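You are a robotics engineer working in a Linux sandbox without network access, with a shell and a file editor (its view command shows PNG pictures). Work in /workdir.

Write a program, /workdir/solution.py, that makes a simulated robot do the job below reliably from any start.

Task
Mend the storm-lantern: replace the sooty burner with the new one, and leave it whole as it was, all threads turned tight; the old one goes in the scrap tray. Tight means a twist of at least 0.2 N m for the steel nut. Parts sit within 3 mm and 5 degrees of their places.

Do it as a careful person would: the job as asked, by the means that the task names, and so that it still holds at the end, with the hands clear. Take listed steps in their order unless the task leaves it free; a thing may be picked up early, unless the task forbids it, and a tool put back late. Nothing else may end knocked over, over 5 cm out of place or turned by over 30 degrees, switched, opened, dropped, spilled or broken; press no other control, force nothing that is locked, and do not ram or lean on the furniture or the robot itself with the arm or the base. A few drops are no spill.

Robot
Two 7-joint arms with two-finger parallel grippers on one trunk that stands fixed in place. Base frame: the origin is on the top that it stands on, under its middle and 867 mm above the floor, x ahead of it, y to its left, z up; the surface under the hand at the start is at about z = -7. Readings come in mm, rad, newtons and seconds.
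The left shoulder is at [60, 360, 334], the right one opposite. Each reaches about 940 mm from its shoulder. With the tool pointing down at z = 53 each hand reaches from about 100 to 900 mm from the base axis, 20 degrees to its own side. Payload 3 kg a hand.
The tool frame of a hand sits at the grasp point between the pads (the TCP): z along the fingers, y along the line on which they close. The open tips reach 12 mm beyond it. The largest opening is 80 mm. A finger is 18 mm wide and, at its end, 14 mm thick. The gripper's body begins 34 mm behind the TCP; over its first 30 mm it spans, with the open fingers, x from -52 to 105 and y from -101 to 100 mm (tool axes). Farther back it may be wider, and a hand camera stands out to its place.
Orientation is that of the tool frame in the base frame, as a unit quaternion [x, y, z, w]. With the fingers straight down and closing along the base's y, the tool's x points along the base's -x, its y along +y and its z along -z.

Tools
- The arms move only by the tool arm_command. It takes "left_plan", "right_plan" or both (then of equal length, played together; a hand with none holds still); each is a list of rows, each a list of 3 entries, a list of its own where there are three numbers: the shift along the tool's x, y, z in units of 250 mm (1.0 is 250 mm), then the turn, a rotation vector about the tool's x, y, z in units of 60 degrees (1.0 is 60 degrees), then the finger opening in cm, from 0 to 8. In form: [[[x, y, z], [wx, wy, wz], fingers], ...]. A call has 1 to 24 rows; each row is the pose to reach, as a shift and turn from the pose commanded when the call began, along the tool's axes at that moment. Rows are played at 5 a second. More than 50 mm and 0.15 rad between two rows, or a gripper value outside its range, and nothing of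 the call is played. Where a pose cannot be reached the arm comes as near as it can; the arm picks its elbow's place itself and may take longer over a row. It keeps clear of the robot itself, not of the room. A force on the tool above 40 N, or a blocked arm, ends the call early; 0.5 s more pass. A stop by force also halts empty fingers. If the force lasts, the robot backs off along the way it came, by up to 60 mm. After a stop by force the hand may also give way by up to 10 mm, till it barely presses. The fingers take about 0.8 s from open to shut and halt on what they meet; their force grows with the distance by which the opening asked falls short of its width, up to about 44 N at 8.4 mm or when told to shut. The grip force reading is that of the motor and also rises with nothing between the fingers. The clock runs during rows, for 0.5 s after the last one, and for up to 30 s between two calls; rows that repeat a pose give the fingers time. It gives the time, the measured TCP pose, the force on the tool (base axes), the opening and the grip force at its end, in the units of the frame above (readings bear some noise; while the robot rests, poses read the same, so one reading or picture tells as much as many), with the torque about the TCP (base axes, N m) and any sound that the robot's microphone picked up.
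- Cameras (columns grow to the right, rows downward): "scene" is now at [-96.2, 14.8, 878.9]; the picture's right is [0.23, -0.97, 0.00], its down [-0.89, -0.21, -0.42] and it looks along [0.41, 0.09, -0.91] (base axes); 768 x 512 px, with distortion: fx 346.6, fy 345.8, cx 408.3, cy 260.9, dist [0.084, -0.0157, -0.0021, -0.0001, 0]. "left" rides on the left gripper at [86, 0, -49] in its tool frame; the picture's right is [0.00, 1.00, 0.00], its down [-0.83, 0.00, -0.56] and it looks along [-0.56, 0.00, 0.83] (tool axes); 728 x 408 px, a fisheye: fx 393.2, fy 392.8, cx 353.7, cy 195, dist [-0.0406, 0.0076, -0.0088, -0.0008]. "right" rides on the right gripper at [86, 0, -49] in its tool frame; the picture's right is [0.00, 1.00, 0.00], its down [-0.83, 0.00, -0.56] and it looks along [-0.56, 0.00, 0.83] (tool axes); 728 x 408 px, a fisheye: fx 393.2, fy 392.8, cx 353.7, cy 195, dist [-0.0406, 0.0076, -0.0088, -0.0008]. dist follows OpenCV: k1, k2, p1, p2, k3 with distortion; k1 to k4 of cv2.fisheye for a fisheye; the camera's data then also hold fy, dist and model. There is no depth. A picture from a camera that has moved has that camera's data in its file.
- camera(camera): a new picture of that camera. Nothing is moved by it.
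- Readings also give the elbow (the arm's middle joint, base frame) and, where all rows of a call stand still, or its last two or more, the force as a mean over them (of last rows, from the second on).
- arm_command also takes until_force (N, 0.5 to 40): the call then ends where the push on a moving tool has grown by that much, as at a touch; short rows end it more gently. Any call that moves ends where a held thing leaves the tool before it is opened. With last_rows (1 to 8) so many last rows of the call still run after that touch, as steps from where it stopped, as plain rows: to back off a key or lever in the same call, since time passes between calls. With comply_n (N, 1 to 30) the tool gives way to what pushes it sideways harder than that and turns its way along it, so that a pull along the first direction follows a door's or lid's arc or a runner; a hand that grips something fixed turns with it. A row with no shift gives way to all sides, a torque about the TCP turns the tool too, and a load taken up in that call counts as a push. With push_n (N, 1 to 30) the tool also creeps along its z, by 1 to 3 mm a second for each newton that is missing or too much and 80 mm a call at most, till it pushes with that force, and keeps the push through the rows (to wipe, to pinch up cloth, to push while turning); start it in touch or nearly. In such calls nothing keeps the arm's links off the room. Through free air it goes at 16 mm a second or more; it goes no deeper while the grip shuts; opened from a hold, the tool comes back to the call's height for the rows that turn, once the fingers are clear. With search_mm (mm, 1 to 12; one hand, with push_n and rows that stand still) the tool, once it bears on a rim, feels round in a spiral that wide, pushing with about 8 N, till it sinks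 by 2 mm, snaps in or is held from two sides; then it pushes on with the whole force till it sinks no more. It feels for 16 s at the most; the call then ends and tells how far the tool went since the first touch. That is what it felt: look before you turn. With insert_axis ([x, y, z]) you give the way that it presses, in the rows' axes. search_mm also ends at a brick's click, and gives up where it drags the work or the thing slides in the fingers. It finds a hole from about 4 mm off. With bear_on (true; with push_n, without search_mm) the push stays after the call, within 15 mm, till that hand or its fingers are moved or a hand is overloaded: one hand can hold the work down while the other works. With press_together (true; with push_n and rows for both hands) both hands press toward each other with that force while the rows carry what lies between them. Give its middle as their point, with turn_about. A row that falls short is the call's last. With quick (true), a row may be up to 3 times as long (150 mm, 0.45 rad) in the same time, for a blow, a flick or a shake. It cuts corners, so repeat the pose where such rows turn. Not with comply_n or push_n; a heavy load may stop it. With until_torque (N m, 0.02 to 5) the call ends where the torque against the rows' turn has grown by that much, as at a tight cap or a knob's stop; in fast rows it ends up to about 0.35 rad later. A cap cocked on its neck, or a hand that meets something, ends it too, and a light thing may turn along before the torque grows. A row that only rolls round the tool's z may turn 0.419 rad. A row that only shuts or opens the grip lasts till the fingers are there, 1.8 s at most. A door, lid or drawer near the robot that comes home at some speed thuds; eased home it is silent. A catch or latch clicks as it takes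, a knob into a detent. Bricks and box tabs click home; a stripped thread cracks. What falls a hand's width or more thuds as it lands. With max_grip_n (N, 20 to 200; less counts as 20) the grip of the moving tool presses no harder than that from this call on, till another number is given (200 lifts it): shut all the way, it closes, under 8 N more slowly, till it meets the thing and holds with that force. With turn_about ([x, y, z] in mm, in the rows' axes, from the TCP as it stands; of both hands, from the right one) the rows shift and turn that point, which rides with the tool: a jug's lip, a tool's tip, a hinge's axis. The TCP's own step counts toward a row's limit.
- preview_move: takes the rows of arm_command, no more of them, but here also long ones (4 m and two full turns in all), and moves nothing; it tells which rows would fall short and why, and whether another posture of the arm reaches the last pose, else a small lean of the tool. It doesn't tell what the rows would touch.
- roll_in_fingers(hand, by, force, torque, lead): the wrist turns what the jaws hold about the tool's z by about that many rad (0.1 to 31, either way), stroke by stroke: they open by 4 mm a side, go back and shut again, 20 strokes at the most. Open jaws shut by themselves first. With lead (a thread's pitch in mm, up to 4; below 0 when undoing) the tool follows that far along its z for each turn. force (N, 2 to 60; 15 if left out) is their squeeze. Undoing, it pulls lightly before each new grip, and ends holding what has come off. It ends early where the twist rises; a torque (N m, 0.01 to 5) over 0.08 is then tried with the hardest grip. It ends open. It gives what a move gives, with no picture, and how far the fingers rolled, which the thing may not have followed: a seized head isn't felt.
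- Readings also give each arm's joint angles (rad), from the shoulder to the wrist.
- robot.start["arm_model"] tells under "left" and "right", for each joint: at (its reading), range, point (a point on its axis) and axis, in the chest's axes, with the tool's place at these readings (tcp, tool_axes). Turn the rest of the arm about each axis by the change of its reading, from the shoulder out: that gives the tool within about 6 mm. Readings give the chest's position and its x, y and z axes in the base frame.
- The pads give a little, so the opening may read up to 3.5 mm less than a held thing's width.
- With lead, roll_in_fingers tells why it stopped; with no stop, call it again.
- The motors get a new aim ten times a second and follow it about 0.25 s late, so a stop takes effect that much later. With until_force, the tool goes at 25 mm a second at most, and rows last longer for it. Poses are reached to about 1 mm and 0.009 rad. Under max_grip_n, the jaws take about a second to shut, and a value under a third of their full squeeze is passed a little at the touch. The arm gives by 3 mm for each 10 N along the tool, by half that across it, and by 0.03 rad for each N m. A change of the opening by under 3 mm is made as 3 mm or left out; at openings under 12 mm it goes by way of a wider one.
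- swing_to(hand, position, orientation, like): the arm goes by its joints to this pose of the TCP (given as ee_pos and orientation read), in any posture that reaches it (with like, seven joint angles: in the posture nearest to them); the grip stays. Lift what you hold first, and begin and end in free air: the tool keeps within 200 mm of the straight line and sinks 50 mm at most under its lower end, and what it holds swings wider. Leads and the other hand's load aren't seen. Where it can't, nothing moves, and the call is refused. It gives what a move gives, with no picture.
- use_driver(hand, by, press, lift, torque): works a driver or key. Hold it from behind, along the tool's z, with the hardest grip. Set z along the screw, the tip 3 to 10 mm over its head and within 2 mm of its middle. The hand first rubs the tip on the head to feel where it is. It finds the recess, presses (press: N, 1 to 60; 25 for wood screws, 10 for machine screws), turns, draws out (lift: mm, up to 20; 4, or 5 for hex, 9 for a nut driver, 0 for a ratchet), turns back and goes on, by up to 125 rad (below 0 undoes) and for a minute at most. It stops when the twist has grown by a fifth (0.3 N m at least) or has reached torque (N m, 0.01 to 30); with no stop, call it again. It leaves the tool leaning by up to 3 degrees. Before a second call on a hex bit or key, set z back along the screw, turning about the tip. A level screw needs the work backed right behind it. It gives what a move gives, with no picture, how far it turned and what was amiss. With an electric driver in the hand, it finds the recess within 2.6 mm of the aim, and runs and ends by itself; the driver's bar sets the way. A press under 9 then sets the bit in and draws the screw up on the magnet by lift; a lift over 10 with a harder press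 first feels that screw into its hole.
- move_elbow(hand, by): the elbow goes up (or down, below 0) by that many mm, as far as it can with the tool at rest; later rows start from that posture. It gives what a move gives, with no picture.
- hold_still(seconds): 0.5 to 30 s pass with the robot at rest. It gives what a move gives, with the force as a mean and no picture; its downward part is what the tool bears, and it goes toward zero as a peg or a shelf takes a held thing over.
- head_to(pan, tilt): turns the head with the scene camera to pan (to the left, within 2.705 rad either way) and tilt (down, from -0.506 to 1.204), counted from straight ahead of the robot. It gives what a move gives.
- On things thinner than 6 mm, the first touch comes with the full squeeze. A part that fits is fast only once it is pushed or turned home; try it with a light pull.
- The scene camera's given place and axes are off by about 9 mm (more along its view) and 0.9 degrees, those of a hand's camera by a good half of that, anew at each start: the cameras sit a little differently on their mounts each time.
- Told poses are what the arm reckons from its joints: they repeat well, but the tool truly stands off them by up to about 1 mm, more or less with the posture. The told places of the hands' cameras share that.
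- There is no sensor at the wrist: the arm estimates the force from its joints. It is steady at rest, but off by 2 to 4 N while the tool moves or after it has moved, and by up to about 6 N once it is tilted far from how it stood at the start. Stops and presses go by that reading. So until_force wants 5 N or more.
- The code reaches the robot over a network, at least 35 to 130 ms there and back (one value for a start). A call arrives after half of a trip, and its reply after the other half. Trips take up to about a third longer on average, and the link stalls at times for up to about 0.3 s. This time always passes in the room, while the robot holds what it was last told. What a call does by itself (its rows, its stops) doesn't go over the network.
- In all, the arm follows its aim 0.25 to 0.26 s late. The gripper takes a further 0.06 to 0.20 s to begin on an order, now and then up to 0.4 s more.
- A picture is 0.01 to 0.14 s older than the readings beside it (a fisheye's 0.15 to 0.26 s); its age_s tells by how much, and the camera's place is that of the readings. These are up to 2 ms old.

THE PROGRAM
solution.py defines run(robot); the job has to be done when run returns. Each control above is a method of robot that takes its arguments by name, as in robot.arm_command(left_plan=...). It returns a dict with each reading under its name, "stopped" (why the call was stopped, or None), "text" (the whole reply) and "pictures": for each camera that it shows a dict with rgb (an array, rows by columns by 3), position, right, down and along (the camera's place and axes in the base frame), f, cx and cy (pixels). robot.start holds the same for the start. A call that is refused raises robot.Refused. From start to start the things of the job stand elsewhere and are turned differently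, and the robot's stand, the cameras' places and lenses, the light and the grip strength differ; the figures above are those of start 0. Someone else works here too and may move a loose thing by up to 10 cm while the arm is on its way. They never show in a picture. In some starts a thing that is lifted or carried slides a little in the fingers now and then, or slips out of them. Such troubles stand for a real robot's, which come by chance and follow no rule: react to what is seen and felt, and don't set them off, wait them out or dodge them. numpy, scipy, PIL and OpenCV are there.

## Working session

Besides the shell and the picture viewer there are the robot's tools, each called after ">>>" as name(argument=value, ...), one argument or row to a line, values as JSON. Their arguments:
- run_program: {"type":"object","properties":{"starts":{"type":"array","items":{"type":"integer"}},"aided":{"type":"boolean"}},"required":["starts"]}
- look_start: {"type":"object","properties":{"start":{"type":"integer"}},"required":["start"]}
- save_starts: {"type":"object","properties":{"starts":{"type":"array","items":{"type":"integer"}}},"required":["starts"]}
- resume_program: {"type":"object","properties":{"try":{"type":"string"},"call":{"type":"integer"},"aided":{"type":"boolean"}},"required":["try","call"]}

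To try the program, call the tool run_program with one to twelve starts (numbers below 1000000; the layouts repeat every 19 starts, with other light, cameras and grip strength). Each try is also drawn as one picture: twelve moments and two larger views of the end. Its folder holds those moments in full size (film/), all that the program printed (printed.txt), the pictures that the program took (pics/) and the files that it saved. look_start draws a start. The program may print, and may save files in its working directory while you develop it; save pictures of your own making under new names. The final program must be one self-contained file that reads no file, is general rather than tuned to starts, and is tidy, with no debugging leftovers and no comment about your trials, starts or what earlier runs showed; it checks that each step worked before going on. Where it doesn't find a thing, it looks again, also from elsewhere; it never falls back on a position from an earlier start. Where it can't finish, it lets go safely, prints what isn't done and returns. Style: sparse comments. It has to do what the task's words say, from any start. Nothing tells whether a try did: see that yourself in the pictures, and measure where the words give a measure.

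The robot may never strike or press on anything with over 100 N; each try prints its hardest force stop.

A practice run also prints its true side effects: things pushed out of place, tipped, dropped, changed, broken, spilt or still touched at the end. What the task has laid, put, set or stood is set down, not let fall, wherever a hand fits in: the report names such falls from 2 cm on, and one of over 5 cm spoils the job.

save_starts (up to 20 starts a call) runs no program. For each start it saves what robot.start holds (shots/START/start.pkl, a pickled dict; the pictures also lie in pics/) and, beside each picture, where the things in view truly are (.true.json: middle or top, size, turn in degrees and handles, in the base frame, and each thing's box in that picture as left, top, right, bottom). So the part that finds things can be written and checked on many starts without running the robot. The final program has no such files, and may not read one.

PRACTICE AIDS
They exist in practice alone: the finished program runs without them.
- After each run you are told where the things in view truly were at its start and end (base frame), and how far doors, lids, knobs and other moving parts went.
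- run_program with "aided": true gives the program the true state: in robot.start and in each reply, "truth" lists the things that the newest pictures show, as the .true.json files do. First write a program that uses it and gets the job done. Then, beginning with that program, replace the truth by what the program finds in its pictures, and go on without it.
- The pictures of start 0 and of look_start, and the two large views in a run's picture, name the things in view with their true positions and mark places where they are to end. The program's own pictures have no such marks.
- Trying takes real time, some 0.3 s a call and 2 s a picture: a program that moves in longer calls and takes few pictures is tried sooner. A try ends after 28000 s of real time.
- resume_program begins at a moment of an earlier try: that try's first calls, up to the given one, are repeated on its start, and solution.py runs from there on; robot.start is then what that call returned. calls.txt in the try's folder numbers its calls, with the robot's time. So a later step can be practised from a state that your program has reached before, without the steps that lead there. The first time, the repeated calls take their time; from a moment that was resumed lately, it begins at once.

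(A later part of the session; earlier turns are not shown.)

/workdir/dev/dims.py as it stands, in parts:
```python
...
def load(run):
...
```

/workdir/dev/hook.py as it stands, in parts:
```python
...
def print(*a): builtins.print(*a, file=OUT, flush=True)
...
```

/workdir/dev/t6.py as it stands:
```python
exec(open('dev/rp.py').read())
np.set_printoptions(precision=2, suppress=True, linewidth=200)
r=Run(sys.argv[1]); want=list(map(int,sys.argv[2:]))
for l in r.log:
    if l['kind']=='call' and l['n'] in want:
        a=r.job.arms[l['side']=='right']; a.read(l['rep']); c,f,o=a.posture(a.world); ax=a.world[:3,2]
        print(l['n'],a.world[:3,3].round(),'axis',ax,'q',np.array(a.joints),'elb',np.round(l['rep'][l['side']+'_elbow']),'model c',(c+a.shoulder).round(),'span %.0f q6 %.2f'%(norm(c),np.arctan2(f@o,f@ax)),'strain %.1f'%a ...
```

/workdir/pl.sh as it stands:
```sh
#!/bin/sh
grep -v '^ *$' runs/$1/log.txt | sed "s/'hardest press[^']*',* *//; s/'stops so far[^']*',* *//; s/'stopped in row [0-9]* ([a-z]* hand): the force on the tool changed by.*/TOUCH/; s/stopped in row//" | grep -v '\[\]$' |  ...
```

```bash
cd /workdir && cat dev/mock.py; python3 - <<'E'
import json,glob
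for f in sorted(glob.glob('shots/29/pics/*.true.json')):
    print(f)
    d=json.load(open(f))
    for x in (d if isinstance(d,list) else d.get('things',d)): print('  ',{k:v for k,v in x.items() if k!='box'} if isinstance(x,dict) else x)
    break
E
```

```text
import pickle, sys, json, glob, time
exec(''.join(open('src/'+f).read() for f in ('a_geom.py','b_vision.py','c_arm.py','d_job.py')))
np.set_printoptions(precision=0, suppress=True, linewidth=200)
class Mock:
    class Refused(Exception): pass
    def __init__(s, n):
        s.start=pickle.load(open(f'shots/{n}/start.pkl','rb')); s.rep=dict(s.start); s.t=0; s.calls=0; s.pics=0
        s.T={}
        for f in glob.glob(f'shots/{n}/pics/*.true.json'):
            d=json.load(open(f)); d=d if isinstance(d,list) else d.get('things',d)
            for t in d: s.T[t['name']]=t
    def arm_command(s, left_plan=None, right_plan=None, until_force=None, **k):
        side='left' if left_plan else 'right'; rows=left_plan or right_plan; s.calls+=1; s.t+=.6+.2*len(rows)
        P=frame(s.rep[side+'_ee_pos'],Rotation.from_quat(s.rep[side+'_orientation']).as_rotvec(degrees=True)); Q=P
        for r in rows:
            N=P@frame(np.array(r[0])*250,np.array(r[1])*60); d,a=apart(Q,N); rv=rotvec(inv(Q)@N)
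            assert d<=50 and (a<8.59 or a<24 and norm(rv[:2])<.05),(d,a,rv); Q=N
        if until_force==7 and abs(P[2,3]-Q[2,3]-40)<.1: Q=raised(Q,16)
        s.rep[side+'_ee_pos']=Q[:3,3]; s.rep[side+'_orientation']=Rotation.from_matrix(Q[:3,:3]).as_quat()
        g=round(rows[-1][2]*10); s.rep[side+'_grip_width']=g+14 if g in (12,51,41,19) else g
        s.rep['stopped']='as much as was asked' if until_force==7 else None; s.rep['text']=''
        s.rep[side+'_ft_torque']=[0,0,.4*(g==12 and rows[-1][1][2]>.05)]
        return s.rep
    def preview_move(s, **k): assert len(list(k.values())[0])<=24; return dict(text='')
    def camera(s, camera): s.pics+=1; return s.start
    def hold_still(s, **k): return s.rep
    def swing_to(s, hand, position, orientation, like): s.rep[hand+'_ee_pos']=position; s.rep[hand+'_orientation']=orientation; s.rep[hand+'_joint angles']=like; return s.rep
    def move_elbow(s, **k): return s.rep
def fit(*a,**k): pass
def match(*a,**k): return 1
def find(views, thing, *a, **k):
    if thing.pose is None:
        if thing.name=='scrap tray': t=M.T['scrap']; thing.pose=frame(np.array(t.get('top',t.get('centre')))-UP*4,UP*t['yaw'])
        else:
            t,h=(M.T['red lantern tank'],92.7) if thing.name=='lantern' else (M.T['new burner'],23)
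            thing.pose=frame(t['centre'],UP*t['yaw'])@frame(turn=(0,t['tilt'],0))@frame(-UP*h)
    return 1
def track(*a,**k): return 1
def chart(s, views, scene, lantern):
    s.top=lantern.world[2,3]; s.table=s.top-9; s.board=frame(lantern.world[:3,3]); bare=(np.abs(s.overhang(GRID))>CELL)&~ON_ROBOT&(GRID[...,0]<500)
    s.room=CELL*cv2.distanceTransform(bare.astype(np.uint8),cv2.DIST_L2,5)
Bench.chart=chart
og,ol=Arm.grip,Arm.let_go
def tell(a,w,p):
    pitch=np.degrees(np.arcsin(a.aim[2,0])); m='%s%s:%s%s p%.0f'%(a.side[0],w,p.name[:4],a.aim[:2,3],pitch)+(' t%.0f'%p.tilt if p.tilt>3 else '')
    if out and out[-1][0]==m: out[-1][1]+=1
    else: out.append([m,1])
Arm.grip=lambda a,p,*x:(tell(a,'+',p),og(a,p,*x))[1]; Arm.let_go=lambda a,h:(tell(a,'-',a.load),ol(a,h))[1]
for n in map(int,sys.argv[1:]):
    M=Mock(n); out=[]; t0=time.time()
    try: run(M)
    finally: print(n,'cpu %.0f robot %.0f calls %d pics %d'%(time.time()-t0,M.t,M.calls,M.pics),' '.join(m.replace(' p0','').replace(' p-0','').replace('.','')+('x%d'%c if c>1 else '') for m,c in out))
shots/29/pics/000_left.true.json
   {'name': 'red lantern tank', 'centre': [238.0, -118.0, 100.0], 'size': [144.0, 144.0, 185.0], 'yaw': -83.0, 'tilt': 0, 'foot_top_z': [7.0, 193.0]}
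   {'name': 'new burner', 'centre': [189.0, 36.0, 30.0], 'size': [34.0, 34.0, 46.0], 'yaw': 93.0, 'tilt': 0, 'foot_top_z': [7.0, 53.0]}
   {'name': 'glass chimney', 'centre': [238.0, -118.0, 111.0], 'size': [56.0, 55.0, 110.0], 'yaw': -83.0, 'tilt': 0, 'foot_top_z': [56.0, 166.0]}
   {'name': 'red lantern hood', 'centre': [238.0, -118.0, 180.0], 'size': [138.0, 66.0, 43.0], 'yaw': -83.0, 'tilt': 0, 'foot_top_z': [158.0, 201.0]}
   {'name': 'steel nut', 'centre': [232.0, -63.0, 180.0], 'size': [27.0, 27.0, 15.0], 'yaw': -83.0, 'tilt': 0, 'foot_top_z': [172.0, 187.0]}
   {'name': 'steel nut', 'centre': [244.0, -173.0, 180.0], 'size': [27.0, 27.0, 15.0], 'yaw': -83.0, 'tilt': 0, 'foot_top_z': [172.0, 187.0]}
   {'name': 'sooty burner', 'centre': [238.0, -118.0, 69.0], 'size': [34.0, 34.0, 46.0], 'yaw': -83.0, 'tilt': 0, 'foot_top_z': [46.0, 92.0]}
   {'name': 'scrap', 'top': [282.0, -346.0, 11.0], 'size': [94.0, 74.0], 'yaw': -87.0}
   {'name': 'nut cracker lever', 'centre': [639.0, -45.0, 204.0], 'handles': [[624.0, -46.0, 273.0]], 'moves': 'turns', 'axis': [0.09, -1.0, 0.0], 'pivot': [680.0, -41.0, 60.0], 'now': -75.0, 'shut_open': [-75.0, 4.0]}
   {'name': 'filter tap', 'centre': [584.0, -602.0, 185.0], 'handles': [[578.0, -602.0, 187.0]], 'moves': 'turns', 'axis': [0.0, 0.0, 1.0], 'pivot': [598.0, -600.0, 178.0], 'now': 0.0, 'shut_open': [0.0, 90.0]}
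   {'name': 'pressing cup', 'centre': [632.0, 226.0, 200.0], 'moves': 'slides', 'axis': [0.0, 0.0, -1.0], 'now': 82.0, 'shut_open': [0.0, 82.0]}
   {'name': 'filter top', 'centre': [723.0, -590.0, 348.0], 'size': [184.0, 184.0, 110.0], 'yaw': -85.0, 'tilt': 0, 'foot_top_z': [293.0, 403.0]}
   {'name': 'water jug', 'centre': [404.0, -707.0, 73.0], 'size': [147.0, 95.0, 150.0], 'yaw': 65.0, 'tilt': 0, 'foot_top_z': [-2.0, 148.0]}
   {'name': 'tumbler', 'centre': [584.0, 91.0, 41.0], 'size': [68.0, 65.0, 85.0], 'yaw': -85.0, 'tilt': 0, 'foot_top_z': [-2.0, 83.0]}
   {'name': 'mug', 'centre': [442.0, -520.0, 44.0], 'size': [118.0, 78.0, 92.0], 'yaw': -65.0, 'tilt': 0, 'foot_top_z': [-2.0, 90.0]}
   {'name': 'nut cracker', 'centre': [586.0, -49.0, 36.0], 'size': [80.0, 240.0, 75.0], 'yaw': -85.0, 'tilt': 0, 'foot_top_z': [-2.0, 73.0]}
```

```bash
cd /workdir && python3 dev/t6.py 016_start19 $(seq 278 306) | cut -c1-170; for s in 21 23 26 31 34; do ./pl.sh 016_start$s 200 | grep -B3 -A2 'twist' | cut -c1-120; echo; done; grep -n "move_elbow" -r runs/*/solution.py | cut -d: -f1 | uniq | tail -3
```

```text
278 [231.  88. 189.] axis [ 0.  0. -1.] q [-1.1  -0.04  2.31  2.46  0.04  0.66  0.86] elb [  84. -273.  648.] model c [199.   6. 396.] span 396 q6 0.66 strain 0.2
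279 [230.  88. 189.] axis [-0.   -0.01 -1.  ] q [-1.17 -0.04  2.38  2.45  0.04  0.67 -3.39] elb [  85. -273.  648.] model c [199.   7. 397.] span 397 q6 0.67 strain 1.0
280 [230.  88. 207.] axis [-0.   -0.01 -1.  ] q [-1.16  0.02  2.37  2.44 -0.02  0.72 -3.35] elb [  91. -287.  651.] model c [199.   7. 414.] span 401 q6 0.72 strain 1.0
281 [231.  88. 218.] axis [-0.   -0.01 -1.  ] q [-1.15  0.04  2.36  2.43 -0.05  0.75 -3.33] elb [  95. -296.  652.] model c [200.   7. 426.] span 404 q6 0.75 strain 1.0
282 [372. -96. 219.] axis [-0.01  0.   -1.  ] q [-1.72  0.31  2.39  2.65 -0.31  0.75 -1.69] elb [ 110. -408.  653.] model c [ 305. -153.  426.] span 334 q6 0.72 strain 0.
283 [372. -96. 248.] axis [-0.01  0.   -1.  ] q [-1.72  0.39  2.41  2.62 -0.34  0.85 -1.66] elb [ 105. -431.  650.] model c [ 306. -153.  456.] span 344 q6 0.82 strain 0.
285 [372. -96.  78.] axis [ 0.  0. -1.] q [-1.69 -0.23  2.49  2.67  0.48  0.31 -0.69] elb [ 126. -230.  626.] model c [ 304. -153.  284.] span 324 q6 0.27 strain 0.1
286 [372. -96. 108.] axis [ 0.  0. -1.] q [-1.55 -0.11  2.3   2.7   0.23  0.38 -0.51] elb [ 120. -269.  642.] model c [ 304. -153.  315.] span 321 q6 0.37 strain 0.1
288 [348. -72.  78.] axis [ 0.  0. -1.] q [-1.64 -0.22  2.52  2.68  0.45  0.3  -0.58] elb [ 117. -229.  628.] model c [ 285. -135.  285.] span 322 q6 0.27 strain 0.1
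289 [348. -72. 108.] axis [ 0.  0. -1.] q [-1.52 -0.1   2.34  2.7   0.21  0.37 -0.41] elb [ 114. -268.  643.] model c [ 285. -135.  315.] span 319 q6 0.36 strain 0.1
291 [348. -71.  78.] axis [ 0.    0.01 -1.  ] q [-1.67 -0.22  2.54  2.68  0.43  0.3  -1.09] elb [ 119. -231.  628.] model c [ 285. -135.  285.] span 322 q6 0.27 strain 0.
292 [348. -72. 109.] axis [ 0.    0.01 -1.  ] q [-1.55 -0.1   2.38  2.7   0.19  0.37 -0.92] elb [ 115. -270.  643.] model c [ 285. -135.  315.] span 319 q6 0.36 strain 0.
294 [348. -71.  78.] axis [-0.01  0.   -1.  ] q [-1.67 -0.22  2.54  2.68  0.43  0.32 -2.14] elb [ 119. -230.  628.] model c [ 286. -133.  285.] span 324 q6 0.29 strain 0.
295 [348. -71. 108.] axis [-0.01  0.   -1.  ] q [-1.56 -0.1   2.38  2.7   0.2   0.38 -1.98] elb [ 116. -269.  643.] model c [ 286. -134.  315.] span 320 q6 0.37 strain 0.
297 [372. -72.  78.] axis [-0.    0.01 -1.  ] q [-1.59 -0.28  2.44  2.61  0.56  0.36 -1.76] elb [ 117. -213.  620.] model c [ 308. -132.  285.] span 340 q6 0.30 strain 0.
298 [372. -71. 108.] axis [-0.    0.01 -1.  ] q [-1.47 -0.17  2.27  2.64  0.35  0.41 -1.61] elb [ 111. -247.  636.] model c [ 308. -132.  315.] span 337 q6 0.39 strain 0.
300 [372. -96.  78.] axis [ 0.01  0.   -1.  ] q [-1.14 -0.5   2.03  2.61  1.01  0.52  0.51] elb [  52. -163.  595.] model c [ 304. -153.  285.] span 324 q6 0.27 strain 0.
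301 [372. -96. 108.] axis [ 0.01  0.   -1.  ] q [-0.97 -0.44  1.83  2.64  0.88  0.56  0.6 ] elb [  39. -187.  610.] model c [ 304. -153.  314.] span 321 q6 0.36 strain 0.
304 [372. -96.  78.] axis [ 0.01 -0.   -1.  ] q [ 1.43  0.23 -0.64  2.68  0.43  0.31  0.93] elb [ 127. -233.  627.] model c [ 304. -153.  285.] span 324 q6 0.28 strain 0.
306 [372. -96.  32.] axis [ 0.01 -0.   -1.  ] q [ 1.24  0.38 -0.39  2.62  0.68  0.21  0.74] elb [ 150. -193.  600.] model c [ 304. -153.  239.] span 334 q6 0.15 strain 0.
 402.7 turn 296 w 25.6 tz -0.07 [(96, -128), (2, 43), (183, 74)]
 404.5 DONE #239 unscrew ['nut'] real 730
 412.5 REFUSED swing_to it found no way there; nothing moved
Trying again: the arm would have to twist
 419.1 swing l [1.2 0.1 -0.4 2.6 0.1 0.4 -0.9] [372 72 111] 
 420.3 watch #249 l nut [373 72 73] err [-0.6 -0.6 -0.7] tilt 1/0 s0.76 rel [-0.8 -0. 0.3]

 419.8 turn 296 w 25.8 tz 0.04 [(95, -76), (181, 136), (182, 127)]
 421.6 DONE #253 unscrew ['nut'] real 709
 429.4 REFUSED swing_to it found no way there; nothing moved
Trying again: the arm would have to twist
 435.5 swing r [0.2 0.3 0.6 2.4 -0.4 0.5 -0.9] [371 24 110] 
 436.5 watch #263 r nut [371 25 72] err [0.3 -0.8 -0.9] s0.72 rel [-0.5 -0. 0.2]

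 418.8 turn 260 w 26.3 tz 0.19 [(99, -68), (4, 15), (185, 80)]
 420.6 DONE #261 unscrew ['nut'] real 752
 428.9 REFUSED swing_to it found no way there; nothing moved
Trying again: the arm would have to twist
 437.7 swing l [1.6 0.1 -0.6 2.7 0.2 0.4 -1.2] [275 0 112] 
 438.8 watch #271 l nut [276 0 74] err [0.1 -0.4 -0.5] tilt 1/0 s0.80 rel [-0.2 0. 0.6]

 407.1 turn 264 w 26.2 tz 0.15 [(100, -56), (6, 130), (186, 159)]
 408.8 DONE #258 unscrew ['nut'] real 728
 415.9 REFUSED swing_to it found no way there; nothing moved
Trying again: the arm would have to twist
 427.4 swing l [-0.2 -0.1 1. 2.9 0.3 0.4 -0.5] [324 120 114] 
Trying again: the arm would have to twist
 434.4 swing l [0.9 -0.1 -0.2 2.9 -0. 0.3 0.2] [323 120 113] 
 435.4 watch #271 l nut [324 121 75] err [-0.2 -0.9 0.1] s0.72 rel [-0.7 -0. 1.]

 280.9 turn 248 w 25.9 tz -0.25 [(97, -106), (183, -26), (177, -106)]
 282.6 DONE #169 unscrew ['nut'] real 517
 291.0 REFUSED swing_to it found no way there; nothing moved
Trying again: the arm would have to twist
 300.4 swing r [1.3 0. -0.3 2.7 0. 0.4 -0.6] [275 -23 118] 
 301.4 watch #179 r nut [276 -24 82] err [0.1 0.2 -0.8] s0.76 rel [-0.2 -0. -0.5]
--
 446.9 turn 248 w 26.2 tz -0.3 [(97, -105), (12, 160), (183, -34)]
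 448.7 DONE #271 unscrew ['nut'] real 826
 455.8 REFUSED swing_to it found no way there; nothing moved
Trying again: the arm would have to twist
 460.6 REFUSED swing_to it found no way there; nothing moved
Trying again: the arm would have to twist
 471.3 swing r [1.3 0.2 -0.4 2.5 0.2 0.4 0.2] [371 -23 110] 
 472.3 watch #284 r nut [371 -24 73] err [1. -0.1 -0.9] s0.77 rel [-0.6 -0.1 0.6]
```

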